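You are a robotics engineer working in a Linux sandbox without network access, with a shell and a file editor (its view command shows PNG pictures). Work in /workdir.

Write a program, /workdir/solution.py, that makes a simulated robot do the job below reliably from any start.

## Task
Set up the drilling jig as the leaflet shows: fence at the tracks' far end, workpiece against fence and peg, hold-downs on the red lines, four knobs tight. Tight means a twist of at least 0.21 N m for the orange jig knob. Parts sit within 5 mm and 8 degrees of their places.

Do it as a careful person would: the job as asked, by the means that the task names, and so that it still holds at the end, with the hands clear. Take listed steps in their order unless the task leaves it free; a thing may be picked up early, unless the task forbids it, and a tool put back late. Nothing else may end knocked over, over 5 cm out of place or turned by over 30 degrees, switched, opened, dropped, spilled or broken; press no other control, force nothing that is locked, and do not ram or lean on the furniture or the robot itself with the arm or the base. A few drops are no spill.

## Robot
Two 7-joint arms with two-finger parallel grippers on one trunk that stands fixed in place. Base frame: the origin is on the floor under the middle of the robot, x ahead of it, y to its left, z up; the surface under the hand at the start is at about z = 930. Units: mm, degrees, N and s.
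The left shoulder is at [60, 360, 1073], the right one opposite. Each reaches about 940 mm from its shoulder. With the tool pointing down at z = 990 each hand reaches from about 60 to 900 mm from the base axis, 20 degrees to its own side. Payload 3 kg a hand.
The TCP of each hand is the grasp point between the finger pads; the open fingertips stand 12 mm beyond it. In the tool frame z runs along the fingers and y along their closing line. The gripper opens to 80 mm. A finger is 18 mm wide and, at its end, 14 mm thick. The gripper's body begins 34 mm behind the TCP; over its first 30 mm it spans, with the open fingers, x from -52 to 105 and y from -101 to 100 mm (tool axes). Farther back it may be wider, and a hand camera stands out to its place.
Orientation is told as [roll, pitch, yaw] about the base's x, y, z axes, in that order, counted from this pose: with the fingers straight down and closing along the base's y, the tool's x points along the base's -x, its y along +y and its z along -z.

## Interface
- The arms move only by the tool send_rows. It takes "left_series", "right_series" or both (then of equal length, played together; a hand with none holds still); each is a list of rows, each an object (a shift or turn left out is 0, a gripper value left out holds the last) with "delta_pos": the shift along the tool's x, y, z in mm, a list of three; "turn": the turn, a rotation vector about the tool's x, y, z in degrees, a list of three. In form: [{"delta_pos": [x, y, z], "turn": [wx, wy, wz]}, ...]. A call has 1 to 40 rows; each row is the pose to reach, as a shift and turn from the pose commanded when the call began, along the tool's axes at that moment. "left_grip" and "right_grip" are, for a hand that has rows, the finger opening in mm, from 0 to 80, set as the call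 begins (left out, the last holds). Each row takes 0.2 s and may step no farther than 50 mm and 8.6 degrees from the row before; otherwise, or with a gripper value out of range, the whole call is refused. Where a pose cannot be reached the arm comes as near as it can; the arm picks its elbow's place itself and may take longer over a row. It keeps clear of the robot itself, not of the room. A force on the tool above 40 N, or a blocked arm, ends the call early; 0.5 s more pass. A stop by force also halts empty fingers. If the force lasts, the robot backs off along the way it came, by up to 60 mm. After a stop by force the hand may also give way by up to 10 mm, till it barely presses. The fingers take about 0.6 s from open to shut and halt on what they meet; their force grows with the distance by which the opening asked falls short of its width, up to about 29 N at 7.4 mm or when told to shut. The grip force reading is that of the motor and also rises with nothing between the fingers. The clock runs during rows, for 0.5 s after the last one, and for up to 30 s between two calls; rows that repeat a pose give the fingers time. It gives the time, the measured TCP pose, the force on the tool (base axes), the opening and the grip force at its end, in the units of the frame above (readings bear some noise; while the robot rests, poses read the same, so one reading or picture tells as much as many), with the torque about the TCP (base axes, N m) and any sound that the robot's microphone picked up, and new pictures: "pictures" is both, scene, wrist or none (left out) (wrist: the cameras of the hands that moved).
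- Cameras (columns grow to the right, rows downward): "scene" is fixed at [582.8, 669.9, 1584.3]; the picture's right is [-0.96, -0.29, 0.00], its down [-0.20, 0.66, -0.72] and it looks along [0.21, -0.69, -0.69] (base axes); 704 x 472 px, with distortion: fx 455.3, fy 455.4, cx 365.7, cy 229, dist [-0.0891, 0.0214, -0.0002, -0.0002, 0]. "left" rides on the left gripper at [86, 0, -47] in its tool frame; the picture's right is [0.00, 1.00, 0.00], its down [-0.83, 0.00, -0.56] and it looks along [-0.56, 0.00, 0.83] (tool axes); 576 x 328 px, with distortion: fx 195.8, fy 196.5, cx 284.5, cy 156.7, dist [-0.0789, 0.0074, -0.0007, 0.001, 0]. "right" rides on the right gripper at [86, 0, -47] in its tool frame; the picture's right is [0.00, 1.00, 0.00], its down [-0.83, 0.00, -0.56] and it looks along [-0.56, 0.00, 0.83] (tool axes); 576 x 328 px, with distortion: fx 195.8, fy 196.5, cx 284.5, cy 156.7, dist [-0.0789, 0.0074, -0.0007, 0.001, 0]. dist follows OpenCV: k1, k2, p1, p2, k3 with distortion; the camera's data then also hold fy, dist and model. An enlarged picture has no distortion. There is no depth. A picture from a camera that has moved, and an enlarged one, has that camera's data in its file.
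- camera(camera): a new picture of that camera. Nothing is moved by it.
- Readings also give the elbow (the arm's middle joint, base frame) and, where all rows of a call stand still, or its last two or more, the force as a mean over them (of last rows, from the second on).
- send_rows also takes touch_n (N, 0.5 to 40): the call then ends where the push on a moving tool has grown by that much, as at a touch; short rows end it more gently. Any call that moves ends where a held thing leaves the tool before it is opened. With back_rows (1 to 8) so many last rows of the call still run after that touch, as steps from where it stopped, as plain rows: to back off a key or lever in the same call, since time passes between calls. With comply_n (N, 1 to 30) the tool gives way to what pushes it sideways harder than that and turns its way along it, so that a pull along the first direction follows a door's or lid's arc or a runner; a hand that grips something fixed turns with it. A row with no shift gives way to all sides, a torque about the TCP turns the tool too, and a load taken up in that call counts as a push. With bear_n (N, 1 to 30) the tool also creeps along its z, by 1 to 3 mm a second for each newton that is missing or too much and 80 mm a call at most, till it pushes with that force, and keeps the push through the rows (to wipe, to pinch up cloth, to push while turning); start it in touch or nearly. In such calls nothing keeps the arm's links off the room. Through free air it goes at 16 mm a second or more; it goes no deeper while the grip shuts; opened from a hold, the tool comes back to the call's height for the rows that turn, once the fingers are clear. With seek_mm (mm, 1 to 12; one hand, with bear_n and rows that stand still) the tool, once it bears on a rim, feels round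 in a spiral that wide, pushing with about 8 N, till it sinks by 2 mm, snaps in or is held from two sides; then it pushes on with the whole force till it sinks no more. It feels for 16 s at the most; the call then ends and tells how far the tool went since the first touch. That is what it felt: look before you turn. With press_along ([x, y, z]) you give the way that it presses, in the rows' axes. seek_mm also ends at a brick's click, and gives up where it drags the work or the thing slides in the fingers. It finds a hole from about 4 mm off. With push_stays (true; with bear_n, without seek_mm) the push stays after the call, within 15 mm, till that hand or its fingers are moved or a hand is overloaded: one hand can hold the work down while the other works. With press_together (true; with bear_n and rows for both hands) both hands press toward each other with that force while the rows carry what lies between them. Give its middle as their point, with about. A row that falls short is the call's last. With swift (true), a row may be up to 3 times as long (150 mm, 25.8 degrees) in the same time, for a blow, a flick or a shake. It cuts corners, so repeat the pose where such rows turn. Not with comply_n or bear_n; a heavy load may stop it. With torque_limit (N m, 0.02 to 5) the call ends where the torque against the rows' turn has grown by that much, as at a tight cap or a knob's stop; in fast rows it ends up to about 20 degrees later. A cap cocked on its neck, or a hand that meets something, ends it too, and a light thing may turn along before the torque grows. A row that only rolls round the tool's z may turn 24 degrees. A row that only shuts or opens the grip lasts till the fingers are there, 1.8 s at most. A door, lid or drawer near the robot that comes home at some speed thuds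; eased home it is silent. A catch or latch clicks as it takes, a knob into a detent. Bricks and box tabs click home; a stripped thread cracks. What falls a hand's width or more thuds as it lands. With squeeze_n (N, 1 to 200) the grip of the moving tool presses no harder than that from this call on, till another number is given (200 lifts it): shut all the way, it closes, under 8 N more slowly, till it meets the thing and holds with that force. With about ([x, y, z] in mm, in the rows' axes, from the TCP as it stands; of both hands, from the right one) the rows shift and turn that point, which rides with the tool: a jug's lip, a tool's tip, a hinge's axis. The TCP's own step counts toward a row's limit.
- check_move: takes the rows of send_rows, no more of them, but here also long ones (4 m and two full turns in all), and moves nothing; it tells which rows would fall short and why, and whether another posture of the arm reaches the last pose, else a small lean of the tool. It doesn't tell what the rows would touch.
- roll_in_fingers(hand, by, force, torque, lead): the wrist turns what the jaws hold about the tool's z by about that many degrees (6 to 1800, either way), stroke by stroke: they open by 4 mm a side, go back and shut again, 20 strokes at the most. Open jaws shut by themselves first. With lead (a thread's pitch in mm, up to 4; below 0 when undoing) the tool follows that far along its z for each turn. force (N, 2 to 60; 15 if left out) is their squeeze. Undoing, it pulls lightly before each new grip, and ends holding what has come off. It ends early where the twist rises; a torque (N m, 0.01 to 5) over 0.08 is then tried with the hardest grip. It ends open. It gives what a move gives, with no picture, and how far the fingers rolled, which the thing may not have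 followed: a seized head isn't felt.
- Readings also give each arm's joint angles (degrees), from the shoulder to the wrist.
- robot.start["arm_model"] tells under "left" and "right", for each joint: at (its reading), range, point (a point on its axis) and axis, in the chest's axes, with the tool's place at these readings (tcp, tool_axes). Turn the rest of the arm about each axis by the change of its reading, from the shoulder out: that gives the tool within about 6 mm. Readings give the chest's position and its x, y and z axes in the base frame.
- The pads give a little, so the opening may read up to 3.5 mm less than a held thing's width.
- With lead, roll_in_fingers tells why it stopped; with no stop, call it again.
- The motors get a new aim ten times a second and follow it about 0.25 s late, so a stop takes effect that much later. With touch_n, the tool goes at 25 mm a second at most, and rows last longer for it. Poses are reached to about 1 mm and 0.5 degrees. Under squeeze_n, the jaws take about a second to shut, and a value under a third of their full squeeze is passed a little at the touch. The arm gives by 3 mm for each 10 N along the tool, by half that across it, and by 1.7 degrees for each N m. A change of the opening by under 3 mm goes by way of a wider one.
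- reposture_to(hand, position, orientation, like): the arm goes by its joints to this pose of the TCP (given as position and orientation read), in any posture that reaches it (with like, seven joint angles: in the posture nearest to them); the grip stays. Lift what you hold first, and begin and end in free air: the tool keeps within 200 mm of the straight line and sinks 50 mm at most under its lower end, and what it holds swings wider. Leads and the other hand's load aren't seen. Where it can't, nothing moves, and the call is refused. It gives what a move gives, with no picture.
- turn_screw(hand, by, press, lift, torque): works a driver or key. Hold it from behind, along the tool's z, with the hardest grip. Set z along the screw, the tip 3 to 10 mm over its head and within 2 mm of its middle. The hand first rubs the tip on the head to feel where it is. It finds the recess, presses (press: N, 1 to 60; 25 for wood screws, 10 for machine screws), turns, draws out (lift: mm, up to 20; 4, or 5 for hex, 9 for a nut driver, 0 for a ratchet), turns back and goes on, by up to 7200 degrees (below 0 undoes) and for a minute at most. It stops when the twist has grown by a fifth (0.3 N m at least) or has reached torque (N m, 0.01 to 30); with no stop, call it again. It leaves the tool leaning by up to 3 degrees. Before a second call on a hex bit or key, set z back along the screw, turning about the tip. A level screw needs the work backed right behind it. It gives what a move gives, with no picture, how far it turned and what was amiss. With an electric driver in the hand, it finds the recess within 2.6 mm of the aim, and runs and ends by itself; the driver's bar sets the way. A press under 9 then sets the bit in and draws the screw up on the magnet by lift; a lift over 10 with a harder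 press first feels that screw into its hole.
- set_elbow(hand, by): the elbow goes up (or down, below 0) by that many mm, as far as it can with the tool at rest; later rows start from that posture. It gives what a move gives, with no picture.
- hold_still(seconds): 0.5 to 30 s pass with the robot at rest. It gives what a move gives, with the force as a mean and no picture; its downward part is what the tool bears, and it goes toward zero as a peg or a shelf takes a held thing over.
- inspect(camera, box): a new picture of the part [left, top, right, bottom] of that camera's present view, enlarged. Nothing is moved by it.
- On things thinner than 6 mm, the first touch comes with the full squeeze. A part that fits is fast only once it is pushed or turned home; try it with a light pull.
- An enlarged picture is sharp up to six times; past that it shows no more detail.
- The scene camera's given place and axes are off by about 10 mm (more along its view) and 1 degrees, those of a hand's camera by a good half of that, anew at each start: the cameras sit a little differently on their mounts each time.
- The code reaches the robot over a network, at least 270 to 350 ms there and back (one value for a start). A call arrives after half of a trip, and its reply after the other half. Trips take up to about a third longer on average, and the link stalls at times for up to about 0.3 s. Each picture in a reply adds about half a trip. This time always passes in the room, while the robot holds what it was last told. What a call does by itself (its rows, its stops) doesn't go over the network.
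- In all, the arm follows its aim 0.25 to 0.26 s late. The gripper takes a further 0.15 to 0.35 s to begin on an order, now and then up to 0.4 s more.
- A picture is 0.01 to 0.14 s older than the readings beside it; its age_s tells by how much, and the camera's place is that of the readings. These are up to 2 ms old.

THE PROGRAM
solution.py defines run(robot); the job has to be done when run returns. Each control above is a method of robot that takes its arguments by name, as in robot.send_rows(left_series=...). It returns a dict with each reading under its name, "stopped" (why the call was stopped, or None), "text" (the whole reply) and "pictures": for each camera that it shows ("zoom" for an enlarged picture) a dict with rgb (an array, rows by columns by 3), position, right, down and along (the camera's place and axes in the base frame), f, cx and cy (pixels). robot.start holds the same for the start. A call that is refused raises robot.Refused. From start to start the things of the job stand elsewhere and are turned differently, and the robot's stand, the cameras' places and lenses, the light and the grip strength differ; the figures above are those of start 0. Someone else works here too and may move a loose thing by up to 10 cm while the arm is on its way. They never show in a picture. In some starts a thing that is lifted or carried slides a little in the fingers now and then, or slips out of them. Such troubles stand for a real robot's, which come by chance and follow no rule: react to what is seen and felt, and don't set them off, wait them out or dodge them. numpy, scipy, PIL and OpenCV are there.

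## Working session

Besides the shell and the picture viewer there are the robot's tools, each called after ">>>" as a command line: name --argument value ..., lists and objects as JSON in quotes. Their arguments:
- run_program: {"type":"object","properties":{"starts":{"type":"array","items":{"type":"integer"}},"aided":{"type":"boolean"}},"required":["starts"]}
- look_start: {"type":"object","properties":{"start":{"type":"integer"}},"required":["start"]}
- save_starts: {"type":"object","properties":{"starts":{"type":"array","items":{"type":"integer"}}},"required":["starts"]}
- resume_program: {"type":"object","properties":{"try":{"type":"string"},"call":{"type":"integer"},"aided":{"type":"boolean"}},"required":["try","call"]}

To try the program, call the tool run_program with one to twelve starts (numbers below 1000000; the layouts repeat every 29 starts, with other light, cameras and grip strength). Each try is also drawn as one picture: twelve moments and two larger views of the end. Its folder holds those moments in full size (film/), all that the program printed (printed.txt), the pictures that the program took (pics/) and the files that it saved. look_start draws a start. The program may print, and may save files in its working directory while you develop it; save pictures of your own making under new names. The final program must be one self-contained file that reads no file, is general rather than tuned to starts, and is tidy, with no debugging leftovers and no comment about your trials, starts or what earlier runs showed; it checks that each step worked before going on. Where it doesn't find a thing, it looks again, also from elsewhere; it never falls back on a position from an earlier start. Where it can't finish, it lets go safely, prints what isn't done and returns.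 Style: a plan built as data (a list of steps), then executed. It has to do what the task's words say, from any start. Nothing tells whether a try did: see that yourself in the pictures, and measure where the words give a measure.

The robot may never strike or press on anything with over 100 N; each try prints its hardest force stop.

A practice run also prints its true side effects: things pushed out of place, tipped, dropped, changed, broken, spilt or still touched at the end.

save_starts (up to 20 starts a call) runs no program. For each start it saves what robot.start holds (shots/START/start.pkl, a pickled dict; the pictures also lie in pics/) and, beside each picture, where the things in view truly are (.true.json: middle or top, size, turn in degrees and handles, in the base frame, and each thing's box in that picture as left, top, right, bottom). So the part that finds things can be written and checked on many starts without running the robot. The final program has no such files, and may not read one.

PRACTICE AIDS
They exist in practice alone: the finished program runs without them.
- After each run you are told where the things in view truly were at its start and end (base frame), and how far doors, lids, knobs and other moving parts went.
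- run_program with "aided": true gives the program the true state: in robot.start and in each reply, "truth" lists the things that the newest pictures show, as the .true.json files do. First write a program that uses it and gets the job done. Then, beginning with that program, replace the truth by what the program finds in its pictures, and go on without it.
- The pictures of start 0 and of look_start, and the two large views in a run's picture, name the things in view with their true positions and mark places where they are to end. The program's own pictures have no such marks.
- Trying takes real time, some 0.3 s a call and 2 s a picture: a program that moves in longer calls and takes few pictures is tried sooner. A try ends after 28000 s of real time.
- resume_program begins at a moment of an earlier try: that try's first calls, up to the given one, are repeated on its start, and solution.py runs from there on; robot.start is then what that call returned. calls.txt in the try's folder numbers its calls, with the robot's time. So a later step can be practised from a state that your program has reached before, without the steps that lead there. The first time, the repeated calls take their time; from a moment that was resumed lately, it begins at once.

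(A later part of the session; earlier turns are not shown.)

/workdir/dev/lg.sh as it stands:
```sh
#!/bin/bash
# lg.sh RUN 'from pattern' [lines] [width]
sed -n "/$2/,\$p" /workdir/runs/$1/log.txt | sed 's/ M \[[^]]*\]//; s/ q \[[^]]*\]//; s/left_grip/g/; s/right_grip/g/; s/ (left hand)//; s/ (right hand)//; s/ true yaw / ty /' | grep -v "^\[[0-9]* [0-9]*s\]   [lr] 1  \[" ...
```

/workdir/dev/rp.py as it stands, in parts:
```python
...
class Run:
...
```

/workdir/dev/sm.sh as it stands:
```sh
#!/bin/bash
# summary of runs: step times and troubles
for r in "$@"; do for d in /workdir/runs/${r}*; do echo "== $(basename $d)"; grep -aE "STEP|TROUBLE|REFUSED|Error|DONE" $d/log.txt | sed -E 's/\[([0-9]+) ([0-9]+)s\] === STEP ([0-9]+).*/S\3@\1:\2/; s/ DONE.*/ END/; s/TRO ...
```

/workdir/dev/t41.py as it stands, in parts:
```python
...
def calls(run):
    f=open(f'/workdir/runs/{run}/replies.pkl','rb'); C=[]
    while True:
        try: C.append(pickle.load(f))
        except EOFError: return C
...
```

>>> run_program --starts '[150,172,173,174,175,176,177,178,179,180,181,182]' --aided true

```text
start 150: the program ran to its end; ended at 1919 s after 934 calls; force stops 0; side effects: none; picture: runs/028_start150/film.png
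truly, at the start (base frame, mm): stop peg middle [808.0, 250.0, 964.0], turned 147.0 degrees; walnut jig fence middle [765.0, 197.0, 958.0], turned 0.0 degrees; cherry workpiece middle [705.0, -219.0, 952.0], turned 0.0 degrees; hold-down arm middle [775.0, -437.0, 937.0], turned -64.0 degrees; hold-down arm middle [593.0, -206.0, 943.0], turned 117.0 degrees; track bolt middle [732.0, 409.0, 955.0], turned 170.0 degrees; track bolt middle [598.0, 121.0, 955.0], turned -17.0 degrees; track bolt middle [579.0, 226.0, 955.0], turned 10.0 degrees; track bolt middle [572.0, 298.0, 955.0], turned 10.0 degrees; orange jig knob middle [649.0, -298.0, 953.0], turned -6.0 degrees; orange jig knob middle [563.0, -294.0, 941.0], turned 154.0 degrees; orange jig knob middle [713.0, -281.0, 953.0], turned -174.0 degrees; orange jig knob middle [790.0, -336.0, 953.0], turned -123.0 degrees; drill table middle [760.0, -10.0, 960.0], turned -90.0 degrees
truly, at the end (base frame, mm): stop peg middle [809.0, 62.0, 980.0], turned -164.0 degrees; walnut jig fence middle [845.0, -12.0, 994.0], turned -90.0 degrees; cherry workpiece middle [792.0, -11.0, 988.0], turned 90.0 degrees; hold-down arm middle [780.0, -103.0, 994.0], turned -90.0 degrees; hold-down arm middle [782.0, 79.0, 994.0], turned 90.0 degrees; track bolt middle [845.0, -112.0, 993.0], turned 87.0 degrees; track bolt middle [846.0, 88.0, 993.0], turned -93.0 degrees; track bolt middle [782.0, 88.0, 993.0], turned -93.0 degrees; track bolt middle [780.0, -112.0, 993.0], turned -93.0 degrees; orange jig knob middle [780.0, -112.0, 1021.0], turned -113.0 degrees; orange jig knob middle [782.0, 88.0, 1021.0], turned 5.0 degrees; orange jig knob middle [846.0, 88.0, 1021.0], turned 98.0 degrees; orange jig knob middle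 [845.0, -112.0, 1021.0], turned 9.0 degrees; spare bar lamp middle [577.0, 717.0, 941.0], turned -172.0 degrees; end chest top drawer middle [564.0, -630.0, 785.0], slid to 0.0 (shut 0.0, open 420.0)
truly, parts that move: end chest top drawer slides from 0 (shut) to 420 (open) mm: 0 at the start, 0 to 0 on the way, 0 at the end
[(17, 928)] 2290

start 172: the program ran to its end; ended at 2715 s after 1294 calls; force stops 0; side effects: none; picture: runs/028_start172/film.png
truly, at the start (base frame, mm): stop peg middle [829.0, 386.0, 952.0], turned -65.0 degrees; walnut jig fence middle [765.0, 197.0, 958.0], turned 0.0 degrees; cherry workpiece middle [705.0, -219.0, 952.0], turned 0.0 degrees; hold-down arm middle [584.0, -377.0, 942.0], turned 93.0 degrees; hold-down arm middle [863.0, -341.0, 949.0], turned -21.0 degrees; track bolt middle [616.0, 297.0, 967.0], turned 41.0 degrees; track bolt middle [582.0, 119.0, 955.0], turned -144.0 degrees; track bolt middle [639.0, 406.0, 938.0], turned 0.0 degrees; track bolt middle [912.0, 45.0, 967.0], turned 38.0 degrees; orange jig knob middle [665.0, -295.0, 953.0], turned 180.0 degrees; orange jig knob middle [666.0, -416.0, 945.0], turned -11.0 degrees; orange jig knob middle [769.0, -292.0, 953.0], turned -81.0 degrees; orange jig knob middle [846.0, -408.0, 941.0], turned 90.0 degrees; drill table middle [760.0, -10.0, 960.0], turned -90.0 degrees
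truly, at the end (base frame, mm): stop peg middle [806.0, 60.0, 980.0], turned -14.0 degrees; walnut jig fence middle [845.0, -13.0, 994.0], turned -90.0 degrees; cherry workpiece middle [791.0, -13.0, 988.0], turned 91.0 degrees; hold-down arm middle [780.0, -105.0, 994.0], turned -89.0 degrees; hold-down arm middle [778.0, 77.0, 994.0], turned 91.0 degrees; track bolt middle [778.0, 86.0, 993.0], turned 88.0 degrees; track bolt middle [843.0, 87.0, 993.0], turned -91.0 degrees; track bolt middle [780.0, -114.0, 993.0], turned -92.0 degrees; track bolt middle [846.0, -113.0, 993.0], turned 88.0 degrees; orange jig knob middle [780.0, -114.0, 1021.0], turned 64.0 degrees; orange jig knob middle [778.0, 86.0, 1021.0], turned -9.0 degrees; orange jig knob middle [846.0, -113.0, 1021.0], turned 110.0 degrees; orange jig knob middle [843.0, 87.0, 1021.0], turned 40.0 degrees; spare bar lamp middle [578.0, 717.0, 941.0], turned -172.0 degrees; end chest top drawer middle [564.0, -630.0, 785.0], slid to 0.0 (shut 0.0, open 420.0)
truly, parts that move: end chest second drawer slides from 0 (shut) to 420 (open) mm: 0 at the start, 0 to 0 on the way, 0 at the end; end chest top drawer slides from 0 (shut) to 420 (open) mm: 0 at the start, 0 to 0 on the way, 0 at the end
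right clamp bolt: the bolt has slid too far in the fingers
right hold-down: the hold is no longer where it lay
[(17, 1290)] 2957

start 173: the program ran to its end; ended at 2072 s after 1053 calls; force stops 0; side effects: none; picture: runs/028_start173/film.png
truly, at the start (base frame, mm): stop peg middle [779.0, 442.0, 952.0], turned 166.0 degrees; walnut jig fence middle [715.0, 247.0, 958.0], turned 0.0 degrees; cherry workpiece middle [655.0, -169.0, 952.0], turned 0.0 degrees; hold-down arm middle [643.0, -423.0, 937.0], turned 85.0 degrees; hold-down arm middle [528.0, -347.0, 937.0], turned 95.0 degrees; track bolt middle [745.0, 348.0, 967.0], turned 104.0 degrees; track bolt middle [761.0, 400.0, 967.0], turned -67.0 degrees; track bolt middle [664.0, 460.0, 938.0], turned -2.0 degrees; track bolt middle [520.0, 391.0, 938.0], turned -91.0 degrees; orange jig knob middle [523.0, -221.0, 941.0], turned -138.0 degrees; orange jig knob middle [588.0, -295.0, 953.0], turned 82.0 degrees; orange jig knob middle [690.0, -245.0, 953.0], turned 180.0 degrees; orange jig knob middle [690.0, -310.0, 953.0], turned 180.0 degrees; drill table middle [710.0, 40.0, 960.0], turned -90.0 degrees; jig parts board middle [740.0, 40.0, 946.0], turned -90.0 degrees
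truly, at the end (base frame, mm): stop peg middle [758.0, 113.0, 980.0], turned 165.0 degrees; walnut jig fence middle [795.0, 39.0, 994.0], turned -90.0 degrees; cherry workpiece middle [742.0, 41.0, 988.0], turned 90.0 degrees; hold-down arm middle [732.0, 130.0, 994.0], turned 91.0 degrees; hold-down arm middle [729.0, -51.0, 994.0], turned -92.0 degrees; track bolt middle [795.0, -61.0, 993.0], turned 87.0 degrees; track bolt middle [795.0, 139.0, 993.0], turned -93.0 degrees; track bolt middle [731.0, 140.0, 993.0], turned -92.0 degrees; track bolt middle [730.0, -61.0, 993.0], turned 89.0 degrees; orange jig knob middle [731.0, 140.0, 1021.0], turned 127.0 degrees; orange jig knob middle [730.0, -60.0, 1021.0], turned -38.0 degrees; orange jig knob middle [795.0, 139.0, 1021.0], turned 116.0 degrees; orange jig knob middle [795.0, -61.0, 1021.0], turned -11.0 degrees; spare bar lamp middle [528.0, 767.0, 941.0], turned -172.0 degrees; long cardboard box middle [740.0, -680.0, 1030.0], turned -178.0 degrees
truly, parts that move: end chest top drawer slides from 0 (shut) to 420 (open) mm: 0 at the start, 0 to 0 on the way, 0 at the end; end chest second drawer slides from 0 (shut) to 420 (open) mm: 0 at the start, 0 to 0 on the way, 0 at the end
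[(17, 1048)] 2338

start 174: the program ran to its end; ended at 1981 s after 968 calls; force stops 0; side effects: none; picture: runs/028_start174/film.png
truly, at the start (base frame, mm): stop peg middle [769.0, 349.0, 964.0], turned 142.0 degrees; walnut jig fence middle [715.0, 197.0, 958.0], turned 0.0 degrees; cherry workpiece middle [670.0, -234.0, 952.0], turned -25.0 degrees; hold-down arm middle [544.0, -384.0, 942.0], turned -41.0 degrees; hold-down arm middle [827.0, -276.0, 949.0], turned -166.0 degrees; track bolt middle [650.0, 385.0, 955.0], turned -16.0 degrees; track bolt middle [869.0, 334.0, 967.0], turned 38.0 degrees; track bolt middle [572.0, 270.0, 967.0], turned -109.0 degrees; track bolt middle [855.0, 35.0, 967.0], turned -89.0 degrees; orange jig knob middle [562.0, -288.0, 953.0], turned 174.0 degrees; orange jig knob middle [585.0, -452.0, 941.0], turned 25.0 degrees; orange jig knob middle [658.0, -320.0, 953.0], turned -105.0 degrees; orange jig knob middle [734.0, -421.0, 941.0], turned 99.0 degrees; drill table middle [710.0, -10.0, 960.0], turned -90.0 degrees; jig parts board middle [740.0, -10.0, 946.0], turned -90.0 degrees
truly, at the end (base frame, mm): stop peg middle [758.0, 64.0, 980.0], turned 136.0 degrees; walnut jig fence middle [796.0, -11.0, 994.0], turned 90.0 degrees; cherry workpiece middle [743.0, -9.0, 988.0], turned 90.0 degrees; hold-down arm middle [731.0, -101.0, 994.0], turned -91.0 degrees; hold-down arm middle [731.0, 81.0, 994.0], turned 91.0 degrees; track bolt middle [795.0, -110.0, 993.0], turned -92.0 degrees; track bolt middle [730.0, -110.0, 993.0], turned -93.0 degrees; track bolt middle [730.0, 90.0, 993.0], turned -93.0 degrees; track bolt middle [796.0, 90.0, 993.0], turned 87.0 degrees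; orange jig knob middle [730.0, -110.0, 1021.0], turned 50.0 degrees; orange jig knob middle [730.0, 90.0, 1021.0], turned 173.0 degrees; orange jig knob middle [796.0, 90.0, 1021.0], turned -106.0 degrees; orange jig knob middle [795.0, -110.0, 1021.0], turned -68.0 degrees; spare bar lamp middle [528.0, 717.0, 941.0], turned -172.0 degrees; end chest top drawer middle [514.0, -630.0, 785.0], slid to 0.0 (shut 0.0, open 420.0)
truly, parts that move: end chest top drawer slides from 0 (shut) to 420 (open) mm: 0 at the start, 0 to 0 on the way, 0 at the end; end chest second drawer slides from 0 (shut) to 420 (open) mm: 0 at the start, 0 to 0 on the way, 0 at the end
[(17, 964)] 2407

start 175: the program ran to its end; ended at 3083 s after 1548 calls; force stops 0; side effects: none; picture: runs/028_start175/film.png
truly, at the start (base frame, mm): stop peg middle [900.0, 240.0, 964.0], turned 117.0 degrees; walnut jig fence middle [715.0, 147.0, 958.0], turned 0.0 degrees; cherry workpiece middle [655.0, -269.0, 952.0], turned 0.0 degrees; hold-down arm middle [666.0, -488.0, 937.0], turned 39.0 degrees; hold-down arm middle [791.0, -325.0, 949.0], turned -126.0 degrees; track bolt middle [530.0, 123.0, 955.0], turned -22.0 degrees; track bolt middle [592.0, 357.0, 955.0], turned 155.0 degrees; track bolt middle [681.0, 358.0, 937.0], turned 89.0 degrees; track bolt middle [522.0, 235.0, 955.0], turned -10.0 degrees; orange jig knob middle [507.0, -296.0, 941.0], turned -170.0 degrees; orange jig knob middle [540.0, -426.0, 941.0], turned 168.0 degrees; orange jig knob middle [622.0, -374.0, 953.0], turned -111.0 degrees; orange jig knob middle [690.0, -410.0, 953.0], turned -180.0 degrees; drill table middle [710.0, -60.0, 960.0], turned -90.0 degrees;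 jig parts board middle [740.0, -60.0, 946.0], turned -90.0 degrees
truly, at the end (base frame, mm): stop peg middle [758.0, 13.0, 980.0], turned 16.0 degrees; walnut jig fence middle [794.0, -60.0, 994.0], turned 90.0 degrees; cherry workpiece middle [741.0, -60.0, 988.0], turned 90.0 degrees; hold-down arm middle [731.0, 30.0, 994.0], turned 91.0 degrees; hold-down arm middle [730.0, -151.0, 994.0], turned -90.0 degrees; track bolt middle [796.0, 39.0, 993.0], turned -93.0 degrees; track bolt middle [795.0, -161.0, 993.0], turned 87.0 degrees; track bolt middle [731.0, -160.0, 993.0], turned 87.0 degrees; track bolt middle [731.0, 40.0, 993.0], turned -93.0 degrees; orange jig knob middle [731.0, 40.0, 1021.0], turned 113.0 degrees; orange jig knob middle [731.0, -160.0, 1021.0], turned 71.0 degrees; orange jig knob middle [796.0, 39.0, 1021.0], turned 106.0 degrees; orange jig knob middle [795.0, -161.0, 1021.0], turned 84.0 degrees; spare bar lamp middle [527.0, 667.0, 941.0], turned -172.0 degrees; narrow chest top drawer middle [513.0, 645.0, 791.0], slid to 0.0 (shut 0.0, open 420.0)
truly, parts that move: narrow chest top drawer slides from 0 (shut) to 420 (open) mm: 0 at the start, 0 to 0 on the way, 0 at the end; narrow chest second drawer slides from 0 (shut) to 420 (open) mm: 0 at the start, 0 to 0 on the way, 0 at the end
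left fence bolt: the fingers met something on the way down
right fence knob: the knob slipped out of the fingers
left fence knob: the knob is no longer where it lay
right clamp bolt: the bolt is no longer where it lay
right clamp bolt: it is not in the track
[(17, 1544)] 3087

start 176: the program ran to its end; ended at 1606 s after 831 calls; force stops 0; side effects: none; picture: runs/028_start176/film.png
truly, at the start (base frame, mm): stop peg middle [850.0, 257.0, 964.0], turned -126.0 degrees; walnut jig fence middle [760.0, 157.0, 958.0], turned 179.0 degrees; cherry workpiece middle [655.0, -269.0, 952.0], turned 0.0 degrees; hold-down arm middle [534.0, -337.0, 943.0], turned 166.0 degrees; hold-down arm middle [840.0, -376.0, 949.0], turned 92.0 degrees; track bolt middle [842.0, 218.0, 967.0], turned 16.0 degrees; track bolt middle [556.0, 330.0, 955.0], turned 60.0 degrees; track bolt middle [519.0, 91.0, 955.0], turned -96.0 degrees; track bolt middle [761.0, 307.0, 967.0], turned -146.0 degrees; orange jig knob middle [615.0, -345.0, 953.0], turned -180.0 degrees; orange jig knob middle [550.0, -452.0, 941.0], turned -124.0 degrees; orange jig knob middle [754.0, -385.0, 953.0], turned -144.0 degrees; orange jig knob middle [683.0, -505.0, 941.0], turned -80.0 degrees; drill table middle [710.0, -60.0, 960.0], turned -90.0 degrees; jig parts board middle [740.0, -60.0, 946.0], turned -90.0 degrees
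truly, at the end (base frame, mm): stop peg middle [757.0, 13.0, 980.0], turned -163.0 degrees; walnut jig fence middle [795.0, -61.0, 994.0], turned -91.0 degrees; cherry workpiece middle [741.0, -60.0, 988.0], turned 90.0 degrees; hold-down arm middle [729.0, 30.0, 994.0], turned 90.0 degrees; hold-down arm middle [727.0, -151.0, 994.0], turned -91.0 degrees; track bolt middle [728.0, -161.0, 993.0], turned -93.0 degrees; track bolt middle [730.0, 39.0, 993.0], turned 87.0 degrees; track bolt middle [795.0, 39.0, 993.0], turned -92.0 degrees; track bolt middle [793.0, -161.0, 993.0], turned 87.0 degrees; orange jig knob middle [728.0, -161.0, 1021.0], turned -9.0 degrees; orange jig knob middle [730.0, 39.0, 1021.0], turned 54.0 degrees; orange jig knob middle [793.0, -161.0, 1021.0], turned 89.0 degrees; orange jig knob middle [795.0, 39.0, 1021.0], turned 59.0 degrees; spare bar lamp middle [527.0, 667.0, 941.0], turned -172.0 degrees; end chest top drawer middle [514.0, -680.0, 785.0], slid to 0.0 (shut 0.0, open 420.0)
truly, parts that move: end chest top drawer slides from 0 (shut) to 420 (open) mm: 0 at the start, 0 to 0 on the way, 0 at the end; end chest second drawer slides from 0 (shut) to 420 (open) mm: 0 at the start, 0 to 0 on the way, 0 at the end
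right clamp knob: the knob is no longer where it lay
[(17, 827)] 1929

start 177: the program ran to its end; ended at 1835 s after 939 calls; force stops 0; side effects: none; picture: runs/028_start177/film.png
truly, at the start (base frame, mm): stop peg middle [810.0, 436.0, 964.0], turned 169.0 degrees; walnut jig fence middle [715.0, 297.0, 958.0], turned 0.0 degrees; cherry workpiece middle [655.0, -119.0, 952.0], turned 0.0 degrees; hold-down arm middle [610.0, -332.0, 937.0], turned -124.0 degrees; hold-down arm middle [835.0, -267.0, 949.0], turned 142.0 degrees; track bolt middle [672.0, 346.0, 967.0], turned 78.0 degrees; track bolt middle [779.0, 493.0, 955.0], turned -111.0 degrees; track bolt middle [730.0, 512.0, 955.0], turned -46.0 degrees; track bolt middle [579.0, 398.0, 967.0], turned -52.0 degrees; orange jig knob middle [534.0, -200.0, 945.0], turned -70.0 degrees; orange jig knob middle [537.0, -311.0, 941.0], turned 17.0 degrees; orange jig knob middle [690.0, -195.0, 953.0], turned 180.0 degrees; orange jig knob middle [703.0, -332.0, 941.0], turned -57.0 degrees; drill table middle [710.0, 90.0, 960.0], turned -90.0 degrees; jig parts board middle [740.0, 90.0, 946.0], turned -90.0 degrees
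truly, at the end (base frame, mm): stop peg middle [758.0, 164.0, 980.0], turned 135.0 degrees; walnut jig fence middle [795.0, 90.0, 994.0], turned -90.0 degrees; cherry workpiece middle [742.0, 91.0, 988.0], turned -90.0 degrees; hold-down arm middle [731.0, 0.0, 994.0], turned -92.0 degrees; hold-down arm middle [731.0, 181.0, 994.0], turned 91.0 degrees; track bolt middle [731.0, 190.0, 993.0], turned 87.0 degrees; track bolt middle [795.0, 190.0, 993.0], turned -92.0 degrees; track bolt middle [796.0, -9.0, 993.0], turned -91.0 degrees; track bolt middle [730.0, -10.0, 993.0], turned -93.0 degrees; orange jig knob middle [731.0, 190.0, 1021.0], turned -125.0 degrees; orange jig knob middle [730.0, -10.0, 1021.0], turned -99.0 degrees; orange jig knob middle [795.0, 190.0, 1021.0], turned 21.0 degrees; orange jig knob middle [796.0, -9.0, 1021.0], turned 116.0 degrees; long cardboard box middle [740.0, -630.0, 1030.0], turned -178.0 degrees
[(17, 935)] 2255

start 178: the program ran to its end; ended at 2040 s after 1018 calls; force stops 0; side effects: none; picture: runs/028_start178/film.png
truly, at the start (base frame, mm): stop peg middle [842.0, 325.0, 964.0], turned 93.0 degrees; walnut jig fence middle [715.0, 247.0, 958.0], turned 0.0 degrees; cherry workpiece middle [655.0, -169.0, 952.0], turned 0.0 degrees; hold-down arm middle [527.0, -97.0, 942.0], turned -74.0 degrees; hold-down arm middle [585.0, -381.0, 937.0], turned -122.0 degrees; track bolt middle [802.0, 439.0, 955.0], turned 11.0 degrees; track bolt middle [638.0, 300.0, 967.0], turned 111.0 degrees; track bolt middle [888.0, 304.0, 967.0], turned 99.0 degrees; track bolt middle [906.0, 246.0, 967.0], turned 127.0 degrees; orange jig knob middle [615.0, -245.0, 953.0], turned 180.0 degrees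; orange jig knob middle [637.0, -318.0, 953.0], turned 3.0 degrees; orange jig knob middle [778.0, -194.0, 953.0], turned -27.0 degrees; orange jig knob middle [744.0, -296.0, 953.0], turned 161.0 degrees; drill table middle [710.0, 40.0, 960.0], turned -90.0 degrees; jig parts board middle [740.0, 40.0, 946.0], turned -90.0 degrees
truly, at the end (base frame, mm): stop peg middle [758.0, 114.0, 980.0], turned 75.0 degrees; walnut jig fence middle [795.0, 40.0, 994.0], turned 90.0 degrees; cherry workpiece middle [742.0, 41.0, 988.0], turned 90.0 degrees; hold-down arm middle [731.0, 131.0, 994.0], turned 92.0 degrees; hold-down arm middle [730.0, -51.0, 994.0], turned -90.0 degrees; track bolt middle [795.0, 140.0, 993.0], turned -93.0 degrees; track bolt middle [794.0, -60.0, 993.0], turned 87.0 degrees; track bolt middle [731.0, 140.0, 993.0], turned -93.0 degrees; track bolt middle [730.0, -60.0, 993.0], turned 87.0 degrees; orange jig knob middle [731.0, 140.0, 1021.0], turned -1.0 degrees; orange jig knob middle [730.0, -60.0, 1021.0], turned -97.0 degrees; orange jig knob middle [795.0, 140.0, 1021.0], turned -161.0 degrees; orange jig knob middle [794.0, -60.0, 1021.0], turned -12.0 degrees; spare bar lamp middle [528.0, 767.0, 941.0], turned -172.0 degrees; long cardboard box middle [740.0, -680.0, 1030.0], turned -178.0 degrees
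fence: the fence has slid too far in the fingers
[(17, 1014)] 2455

start 179: the program ran to its end; ended at 1884 s after 932 calls; force stops 0; side effects: none; picture: runs/028_start179/film.png
truly, at the start (base frame, mm): stop peg middle [808.0, 250.0, 964.0], turned 147.0 degrees; walnut jig fence middle [765.0, 197.0, 958.0], turned 0.0 degrees; cherry workpiece middle [705.0, -219.0, 952.0], turned 0.0 degrees; hold-down arm middle [775.0, -437.0, 937.0], turned -64.0 degrees; hold-down arm middle [593.0, -206.0, 943.0], turned 117.0 degrees; track bolt middle [732.0, 409.0, 955.0], turned 170.0 degrees; track bolt middle [598.0, 121.0, 955.0], turned -17.0 degrees; track bolt middle [579.0, 226.0, 955.0], turned 10.0 degrees; track bolt middle [572.0, 298.0, 955.0], turned 10.0 degrees; orange jig knob middle [649.0, -298.0, 953.0], turned -6.0 degrees; orange jig knob middle [563.0, -294.0, 941.0], turned 154.0 degrees; orange jig knob middle [713.0, -281.0, 953.0], turned -174.0 degrees; orange jig knob middle [790.0, -336.0, 953.0], turned -123.0 degrees; drill table middle [760.0, -10.0, 960.0], turned -90.0 degrees; jig parts board middle [790.0, -10.0, 946.0], turned -90.0 degrees
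truly, at the end (base frame, mm): stop peg middle [806.0, 63.0, 980.0], turned -164.0 degrees; walnut jig fence middle [845.0, -10.0, 994.0], turned -90.0 degrees; cherry workpiece middle [791.0, -10.0, 988.0], turned 91.0 degrees; hold-down arm middle [780.0, -102.0, 994.0], turned -89.0 degrees; hold-down arm middle [779.0, 80.0, 994.0], turned 91.0 degrees; track bolt middle [846.0, -110.0, 993.0], turned 88.0 degrees; track bolt middle [844.0, 90.0, 993.0], turned -92.0 degrees; track bolt middle [778.0, 89.0, 993.0], turned -92.0 degrees; track bolt middle [780.0, -111.0, 993.0], turned -92.0 degrees; orange jig knob middle [780.0, -111.0, 1021.0], turned -110.0 degrees; orange jig knob middle [778.0, 89.0, 1021.0], turned 10.0 degrees; orange jig knob middle [844.0, 90.0, 1021.0], turned 94.0 degrees; orange jig knob middle [846.0, -110.0, 1021.0], turned 32.0 degrees; spare bar lamp middle [577.0, 717.0, 941.0], turned -172.0 degrees; end chest top drawer middle [564.0, -630.0, 785.0], slid to 0.0 (shut 0.0, open 420.0)
truly, parts that move: end chest second drawer slides from 0 (shut) to 420 (open) mm: 0 at the start, 0 to 0 on the way, 0 at the end; end chest top drawer slides from 0 (shut) to 420 (open) mm: 0 at the start, 0 to 0 on the way, 0 at the end
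[(17, 927)] 2393

start 180: the program ran to its end; ended at 1796 s after 921 calls; force stops 0; side effects: none; picture: runs/028_start180/film.png
truly, at the start (base frame, mm): stop peg middle [858.0, 392.0, 964.0], turned -125.0 degrees; walnut jig fence middle [715.0, 247.0, 958.0], turned 0.0 degrees; cherry workpiece middle [655.0, -169.0, 952.0], turned 0.0 degrees; hold-down arm middle [530.0, -74.0, 937.0], turned 91.0 degrees; hold-down arm middle [856.0, -287.0, 949.0], turned 72.0 degrees; track bolt middle [703.0, 465.0, 938.0], turned -6.0 degrees; track bolt middle [658.0, 436.0, 955.0], turned 8.0 degrees; track bolt middle [904.0, 233.0, 967.0], turned 53.0 degrees; track bolt middle [909.0, 187.0, 967.0], turned 39.0 degrees; orange jig knob middle [628.0, -228.0, 953.0], turned -2.0 degrees; orange jig knob middle [592.0, -306.0, 953.0], turned 48.0 degrees; orange jig knob middle [765.0, -252.0, 953.0], turned 1.0 degrees; orange jig knob middle [776.0, -322.0, 953.0], turned 158.0 degrees; drill table middle [710.0, 40.0, 960.0], turned -90.0 degrees; jig parts board middle [740.0, 40.0, 946.0], turned -90.0 degrees
truly, at the end (base frame, mm): stop peg middle [759.0, 113.0, 980.0], turned 158.0 degrees; walnut jig fence middle [796.0, 40.0, 994.0], turned -90.0 degrees; cherry workpiece middle [743.0, 40.0, 988.0], turned 90.0 degrees; hold-down arm middle [731.0, 130.0, 994.0], turned 90.0 degrees; hold-down arm middle [731.0, -51.0, 994.0], turned -90.0 degrees; track bolt middle [732.0, -60.0, 993.0], turned -93.0 degrees; track bolt middle [795.0, 139.0, 993.0], turned -93.0 degrees; track bolt middle [796.0, -60.0, 993.0], turned -92.0 degrees; track bolt middle [732.0, 140.0, 993.0], turned 87.0 degrees; orange jig knob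 middle [732.0, -60.0, 1021.0], turned -166.0 degrees; orange jig knob middle [732.0, 139.0, 1021.0], turned 156.0 degrees; orange jig knob middle [796.0, -60.0, 1021.0], turned -180.0 degrees; orange jig knob middle [795.0, 139.0, 1021.0], turned 19.0 degrees; spare bar lamp middle [528.0, 767.0, 941.0], turned -172.0 degrees; long cardboard box middle [740.0, -680.0, 1030.0], turned -178.0 degrees
[(17, 915)] 2148

start 181: the program ran to its end; ended at 1947 s after 986 calls; force stops 0; side effects: none; picture: runs/028_start181/film.png
truly, at the start (base frame, mm): stop peg middle [889.0, 362.0, 964.0], turned 39.0 degrees; walnut jig fence middle [715.0, 247.0, 958.0], turned 0.0 degrees; cherry workpiece middle [655.0, -169.0, 952.0], turned 0.0 degrees; hold-down arm middle [810.0, -186.0, 958.0], turned -128.0 degrees; hold-down arm middle [785.0, -380.0, 937.0], turned 153.0 degrees; track bolt middle [523.0, 345.0, 955.0], turned -115.0 degrees; track bolt middle [843.0, 377.0, 967.0], turned 135.0 degrees; track bolt middle [544.0, 107.0, 955.0], turned 106.0 degrees; track bolt middle [589.0, 322.0, 967.0], turned -34.0 degrees; orange jig knob middle [535.0, -207.0, 941.0], turned 103.0 degrees; orange jig knob middle [589.0, -274.0, 953.0], turned 150.0 degrees; orange jig knob middle [712.0, -258.0, 953.0], turned 73.0 degrees; orange jig knob middle [648.0, -368.0, 941.0], turned -87.0 degrees; drill table middle [710.0, 40.0, 960.0], turned -90.0 degrees
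truly, at the end (base frame, mm): stop peg middle [759.0, 114.0, 980.0], turned -45.0 degrees; walnut jig fence middle [796.0, 40.0, 994.0], turned -90.0 degrees; cherry workpiece middle [743.0, 41.0, 988.0], turned 90.0 degrees; hold-down arm middle [732.0, 131.0, 994.0], turned 91.0 degrees; hold-down arm middle [730.0, -51.0, 994.0], turned -90.0 degrees; track bolt middle [733.0, 140.0, 993.0], turned -93.0 degrees; track bolt middle [729.0, -60.0, 993.0], turned 87.0 degrees; track bolt middle [796.0, 140.0, 993.0], turned 87.0 degrees; track bolt middle [796.0, -60.0, 993.0], turned -91.0 degrees; orange jig knob middle [733.0, 140.0, 1021.0], turned -10.0 degrees; orange jig knob middle [796.0, -60.0, 1021.0], turned -62.0 degrees; orange jig knob middle [796.0, 140.0, 1021.0], turned -17.0 degrees; orange jig knob middle [729.0, -60.0, 1021.0], turned 126.0 degrees; end chest top drawer middle [514.0, -580.0, 785.0], slid to 0.0 (shut 0.0, open 420.0); spare bar lamp middle [528.0, 767.0, 941.0], turned -172.0 degrees; long cardboard box middle [740.0, -680.0, 1030.0], turned -178.0 degrees
truly, parts that move: end chest top drawer slides from 0 (shut) to 420 (open) mm: 0 at the start, 0 to 0 on the way, 0 at the end; end chest second drawer slides from 0 (shut) to 420 (open) mm: 0 at the start, 0 to 0 on the way, 0 at the end
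right fence knob: something is in the way of the knob
[(17, 982)] 2267

start 182: the program ran to its end; ended at 2215 s after 1063 calls; force stops 0; side effects: none; picture: runs/028_start182/film.png
truly, at the start (base frame, mm): stop peg middle [793.0, 434.0, 952.0], turned 167.0 degrees; walnut jig fence middle [725.0, 271.0, 958.0], turned 1.0 degrees; cherry workpiece middle [655.0, -169.0, 952.0], turned 0.0 degrees; hold-down arm middle [765.0, -184.0, 955.0], turned 109.0 degrees; hold-down arm middle [850.0, -201.0, 958.0], turned -90.0 degrees; track bolt middle [715.0, 395.0, 967.0], turned 85.0 degrees; track bolt middle [792.0, 376.0, 967.0], turned -76.0 degrees; track bolt middle [861.0, 78.0, 967.0], turned -108.0 degrees; track bolt middle [672.0, 433.0, 955.0], turned 22.0 degrees; orange jig knob middle [508.0, -251.0, 941.0], turned 175.0 degrees; orange jig knob middle [623.0, -353.0, 941.0], turned 82.0 degrees; orange jig knob middle [667.0, -235.0, 953.0], turned -44.0 degrees; orange jig knob middle [736.0, -376.0, 941.0], turned 36.0 degrees; drill table middle [710.0, 40.0, 960.0], turned -90.0 degrees; jig parts board middle [740.0, 40.0, 946.0], turned -90.0 degrees
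truly, at the end (base frame, mm): stop peg middle [758.0, 113.0, 980.0], turned 135.0 degrees; walnut jig fence middle [796.0, 39.0, 994.0], turned 90.0 degrees; cherry workpiece middle [743.0, 40.0, 988.0], turned 89.0 degrees; hold-down arm middle [730.0, -52.0, 994.0], turned -91.0 degrees; hold-down arm middle [731.0, 130.0, 994.0], turned 91.0 degrees; track bolt middle [795.0, -61.0, 993.0], turned 88.0 degrees; track bolt middle [796.0, 139.0, 993.0], turned -93.0 degrees; track bolt middle [730.0, 139.0, 993.0], turned 88.0 degrees; track bolt middle [729.0, -61.0, 993.0], turned -93.0 degrees; orange jig knob middle [730.0, 139.0, 1021.0], turned -52.0 degrees; orange jig knob middle [796.0, 139.0, 1021.0], turned -38.0 degrees; orange jig knob middle [795.0, -61.0, 1021.0], turned 107.0 degrees; orange jig knob middle [729.0, -61.0, 1021.0], turned -98.0 degrees; spare bar lamp middle [528.0, 767.0, 941.0], turned -172.0 degrees; long cardboard box middle [740.0, -680.0, 1030.0], turned -178.0 degrees
left fence knob: the knob is no longer where it lay
[(17, 1058)] 2631
```

```bash
cd /workdir
python3 dev/fin.py 028 | cut -c1-150; dev/sm.sh 028_start175 028_start172 028_start178 028_start181 | sed -E 's/S[0-9]+@[0-9]+:[0-9]+ (S[0-9]+@[0-9]+:[0-9]+ )+(S[0-9]+@[0-9]+:[0-9]+ )/\2/g' | cut -c1-620
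```

```text
028_start150 T [ 0. -2.] 0.0 P(1,1 z980) F(0,0 0°) W(0,1 0°) H(2,0 0°) H(0,0 0°) K(0,0) K(0,0) K(2,0) K(0,0)
028_start172 T [-1. -4.] 1.0 P(0,0 z980) F(1,-1 -1°) W(0,0 0°) H(1,0 0°) H(-1,0 0°) K(0,0) K(0,-1) K(1,0) K(-1,0)
028_start173 T [0. 0.] 0.0 P(0,0 z980) F(0,-1 0°) W(0,1 0°) H(2,-1 1°) H(-1,0 -2°) K(0,-1) K(0,-1) K(1,0) K(0,0)
028_start174 T [0. 0.] 0.0 P(0,1 z980) F(0,-1 0°) W(0,1 0°) H(1,0 1°) H(1,0 -1°) K(0,0) K(0,0) K(0,0) K(0,0)
028_start175 T [0. 0.] 0.0 P(0,0 z980) F(-2,0 0°) W(-2,0 0°) H(1,-1 1°) H(0,0 0°) K(0,-1) K(0,-1) K(1,0) K(1,0)
028_start176 T [-1. -1.] 0.0 P(0,1 z980) F(0,0 -1°) W(0,1 0°) H(0,0 0°) H(-2,1 -1°) K(0,0) K(-2,0) K(1,0) K(-1,0)
028_start177 T [0. 0.] 0.0 P(0,1 z980) F(0,0 0°) W(0,1 0°) H(1,0 1°) H(1,1 -2°) K(0,0) K(0,1) K(1,0) K(0,0)
028_start178 T [0. 0.] 0.0 P(0,1 z980) F(0,0 0°) W(0,1 0°) H(1,0 2°) H(0,0 0°) K(0,0) K(-2,0) K(1,0) K(0,0)
028_start179 T [ 0. -1.] 1.0 P(-1,0 z980) F(0,0 -1°) W(-1,0 0°) H(1,0 0°) H(-2,0 0°) K(0,0) K(-1,0) K(0,0) K(-2,0)
028_start180 T [1. 0.] 0.0 P(0,0 z980) F(0,0 0°) W(0,0 0°) H(0,-1 0°) H(0,0 0°) K(-2,-1) K(0,0) K(1,-1) K(1,0)
028_start181 T [1. 0.] 0.0 P(0,1 z980) F(0,0 0°) W(0,1 0°) H(1,0 1°) H(-1,0 0°) K(0,0) K(0,0) K(2,0) K(-2,0)
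028_start182 T [ 0. -1.] 0.0 P(0,1 z980) F(0,0 0°) W(0,1 -1°) H(1,0 1°) H(0,0 -1°) K(0,0) K(0,0) K(0,0) K(-1,0)
== 028_start175
S2@183:314 [219 389s] ! the fingers met something on the way down S7@396:737 [414 774s] ! the knob slipped out of the fingers S8@563:1063 [573 1078s] ! the knob is no longer where it lay S11@781:1502 [828 1597s] ! the bolt is no longer where it lay [970 1919s] ! the bolt slipped out of the fingers [1004 1970s] ! it is not in the track S16@1430:2801 [1548 3083s] END 
== 028_start172
S11@618:1239 [634 1282s] ! the bolt has slid too far in the fingers S14@895:1783 [970 1972s] ! the hold is no longer where it lay S15@1122:2332 S16@1196:2488 [1294 2715s] END 
== 028_start178
S6@260:453 [290 503s] ! the fence has slid too far in the fingers S16@937:1864 [1018 2039s] END 
== 028_start181
S7@304:542 [324 584s] ! something is in the way of the knob S16@877:1690 [986 1946s] END 
```

```bash
cd /workdir && dev/lg.sh 028_start175 'STEP 11' 900 165 | grep -av "^\[[0-9]* [0-9]*s\]   [lr] " | grep -aE "STEP|PICK|PUSH|TROUBLE|relocate|measure|load bolt|ASIDE|lower" | head -26
```

```text
[781 1502s] === STEP 11 right clamp bolt
[787 1517s] relocate True bolt 0.69 [680.6 357.7 937.1] yaw 179.4 tilt 98.0 ERR [-0.4 -0.3  0.1] ty 89.0 tilt 98
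[788 1517s] PICK bolt left cost 60.7 lean 2>2 final False tcp [ 0.    9.24 26.45]
[799 1541s] load bolt slid [ 0.26  0.1  -0.1   0.01 -0.01  1.27] [ 648.1  -64.7 1002.1] yaw -60.7 tilt 97.9 ERR [0.1 0.3 0.1] ty -152.0 tilt 98
[801 1546s] lower left 0.4
[806 1556s] relocate True bolt 0.63 [648.4 -63.5 985.2] yaw -59.6 tilt 98.0 ERR [0.4 0.5 0.2] ty -150.0 tilt 98
[807 1556s] PICK bolt left cost 42.8 lean 38>60 final False tcp [ 0.    9.86 22.92]
[818 1583s] load bolt slid [ 0.28 -0.01  0.04 -0.17 -0.03  1.89] [ 608.   -99.8 1018.8] yaw 122.0 tilt 0.3 ERR [-1.   0.2 -0.2] ty -150.0 tilt 1
[821 1589s] lower left -0.3
[828 1597s] relocate False bolt 0.63 [ 609.1  -99.6 1002.1] yaw 120.0 tilt 0.1 ERR [ 0.1  0.4 -0.9] ty -152.0 tilt 0
[828 1597s] TROUBLE the bolt is no longer where it lay
[955 1892s] relocate True bolt 0.73 [ 608.7 -100.6 1003.7] yaw 119.3 tilt 1.1 ERR [-0.3 -0.6  0.7] ty -152.0 tilt 0
[956 1892s] PICK bolt right cost 0.4 lean 1>0 final True tcp [ 0.  0. 39.]
[965 1910s] load bolt slid [ 0.13 -0.09 -8.1  -0.02 -0.02  3.08] [ 573.8 -160.8  993.9] yaw -176.9 tilt 0.3 ERR [ 0.8 -1.8  9.9] ty -87.0 tilt 7
[970 1919s] TROUBLE the bolt slipped out of the fingers
[980 1932s] measure False bolt [] 0.00 [ 594.7 -160.7  991.5] yaw -180.0 tilt 0.0 ERR [80.7 -6.7 53.5] ty -96.0 tilt 101 rel [-115.25 -100.67  -10.62]
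[988 1945s] measure False bolt [] 0.00 [ 619.6 -160.2  991.6] yaw 0.0 tilt 0.1 ERR [105.6  -6.2  53.6] ty -96.0 tilt 101 rel [ -90.  -100.   -10.5]
[996 1957s] measure False bolt [] 0.00 [ 680.2 -160.   991.5] yaw 0.2 tilt 0.1 ERR [-114.8    1.    -1.5] ty 87.0 tilt 0 rel [ -30.  -100.   -10.5]
[1004 1970s] measure False bolt [] 0.00 [ 740.1 -160.5  991.5] yaw 0.0 tilt 0.1 ERR [-54.9   0.5  -1.5] ty 87.0 tilt 0 rel [  30.  -100.   -10.5]
[1004 1970s] TROUBLE it is not in the track
[1127 2241s] relocate True bolt 0.78 [ 514.5 -153.6  938.3] yaw -5.9 tilt 101.0 ERR [0.5 0.4 0.3] ty -96.0 tilt 101
[1128 2241s] PICK bolt left cost 60.0 lean 1>1 final False tcp [-6.89  0.   21.78]
[1139 2261s] load bolt slid [-0.96 -0.04 -1.05 -0.12 -0.52  4.4 ] [ 619.  -101.3 1005.4] yaw 7.6 tilt 100.6 ERR [1.  0.7 1.4] ty -62.0 tilt 101
[1144 2269s] lower left 1.5
[1149 2280s] relocate True bolt 0.61 [ 615.9 -102.7  988.7] yaw 32.3 tilt 101.6 ERR [0.9 1.3 2.7] ty -60.0 tilt 101
[1150 2280s] PICK bolt left cost 42.2 lean 62>40 final False tcp [-9.29  0.   26.3 ]
```

```bash
cd /workdir && dev/lg.sh 028_start175 '^\[821 ' 700 165 | grep -aE "locate bolt" | awk '{ if ($0 ~ /\[ ?6[01][0-9]\./) print }' | head -12; cd dev; python3 - <<'EOF'
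import rp
from rp import *
r=Run('028_start175')
print([(n,r.calls[n][1]['box']) for n in range(821,832) if r.calls[n][0]=='inspect'])
EOF
dev_ns=$(python3 - <<'EOF'
import rp
from rp import *
r=Run('028_start175')
print(' '.join(str(n) for n in range(821,832) if r.calls[n][0]=='inspect'))
EOF
); python3 rp.py 028_start175 3 $dev_ns 965
```

```text
[878 1719s] locate bolt [878] 0.73 [ 608.8  -99.4 1002. ] yaw -61.9 tilt 0.0 ERR [-0.2  0.6 -1. ] ty -152.0 tilt 0
[879 1719s] locate bolt [879] 0.07 [ 604.1 -199.5  985.4] yaw 163.9 tilt 98.0 ERR [ -4.9 -99.5 -17.6] ty -152.0 tilt 0
[955 1892s] locate bolt [955] 0.73 [ 609.8 -100.1 1002. ] yaw 119.8 tilt 0.0 ERR [ 0.8 -0.1 -1. ] ty -152.0 tilt 0
[955 1892s] locate bolt [955, 878] 0.63 [ 608.7 -100.6 1003.7] yaw 119.3 tilt 1.1 ERR [-0.3 -0.6  0.7] ty -152.0 tilt 0
[1021 2005s] locate bolt [1021] 0.22 [617.9 -59.5 985.1] yaw -172.8 tilt 98.0 ERR [103.9  94.5  47.1] ty -96.0 tilt 101
[1038 2048s] locate bolt [1038] 0.32 [ 603.9 -114.   986.3] yaw 173.8 tilt 101.0 ERR [89.9 40.  48.3] ty -96.0 tilt 101
[1039 2048s] locate bolt [1039] 0.23 [ 606.5 -203.1  983.4] yaw -178.7 tilt 95.1 ERR [ 92.5 -49.1  45.4] ty -96.0 tilt 101
[1055 2090s] locate bolt [1055] 0.32 [609.4 -29.4 985.1] yaw 172.3 tilt 98.0 ERR [-119.6  -69.4   -6.9] ty -89.0 tilt 0
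[1149 2280s] locate bolt [1149] 0.61 [ 615.9 -102.7  988.7] yaw 32.3 tilt 101.6 ERR [0.9 1.3 2.7] ty -60.0 tilt 101
[(826, [176, 95, 390, 217]), (827, [0, 0, 576, 328]), (828, [178, 88, 395, 211]), (831, [0, 0, 576, 328])]
```

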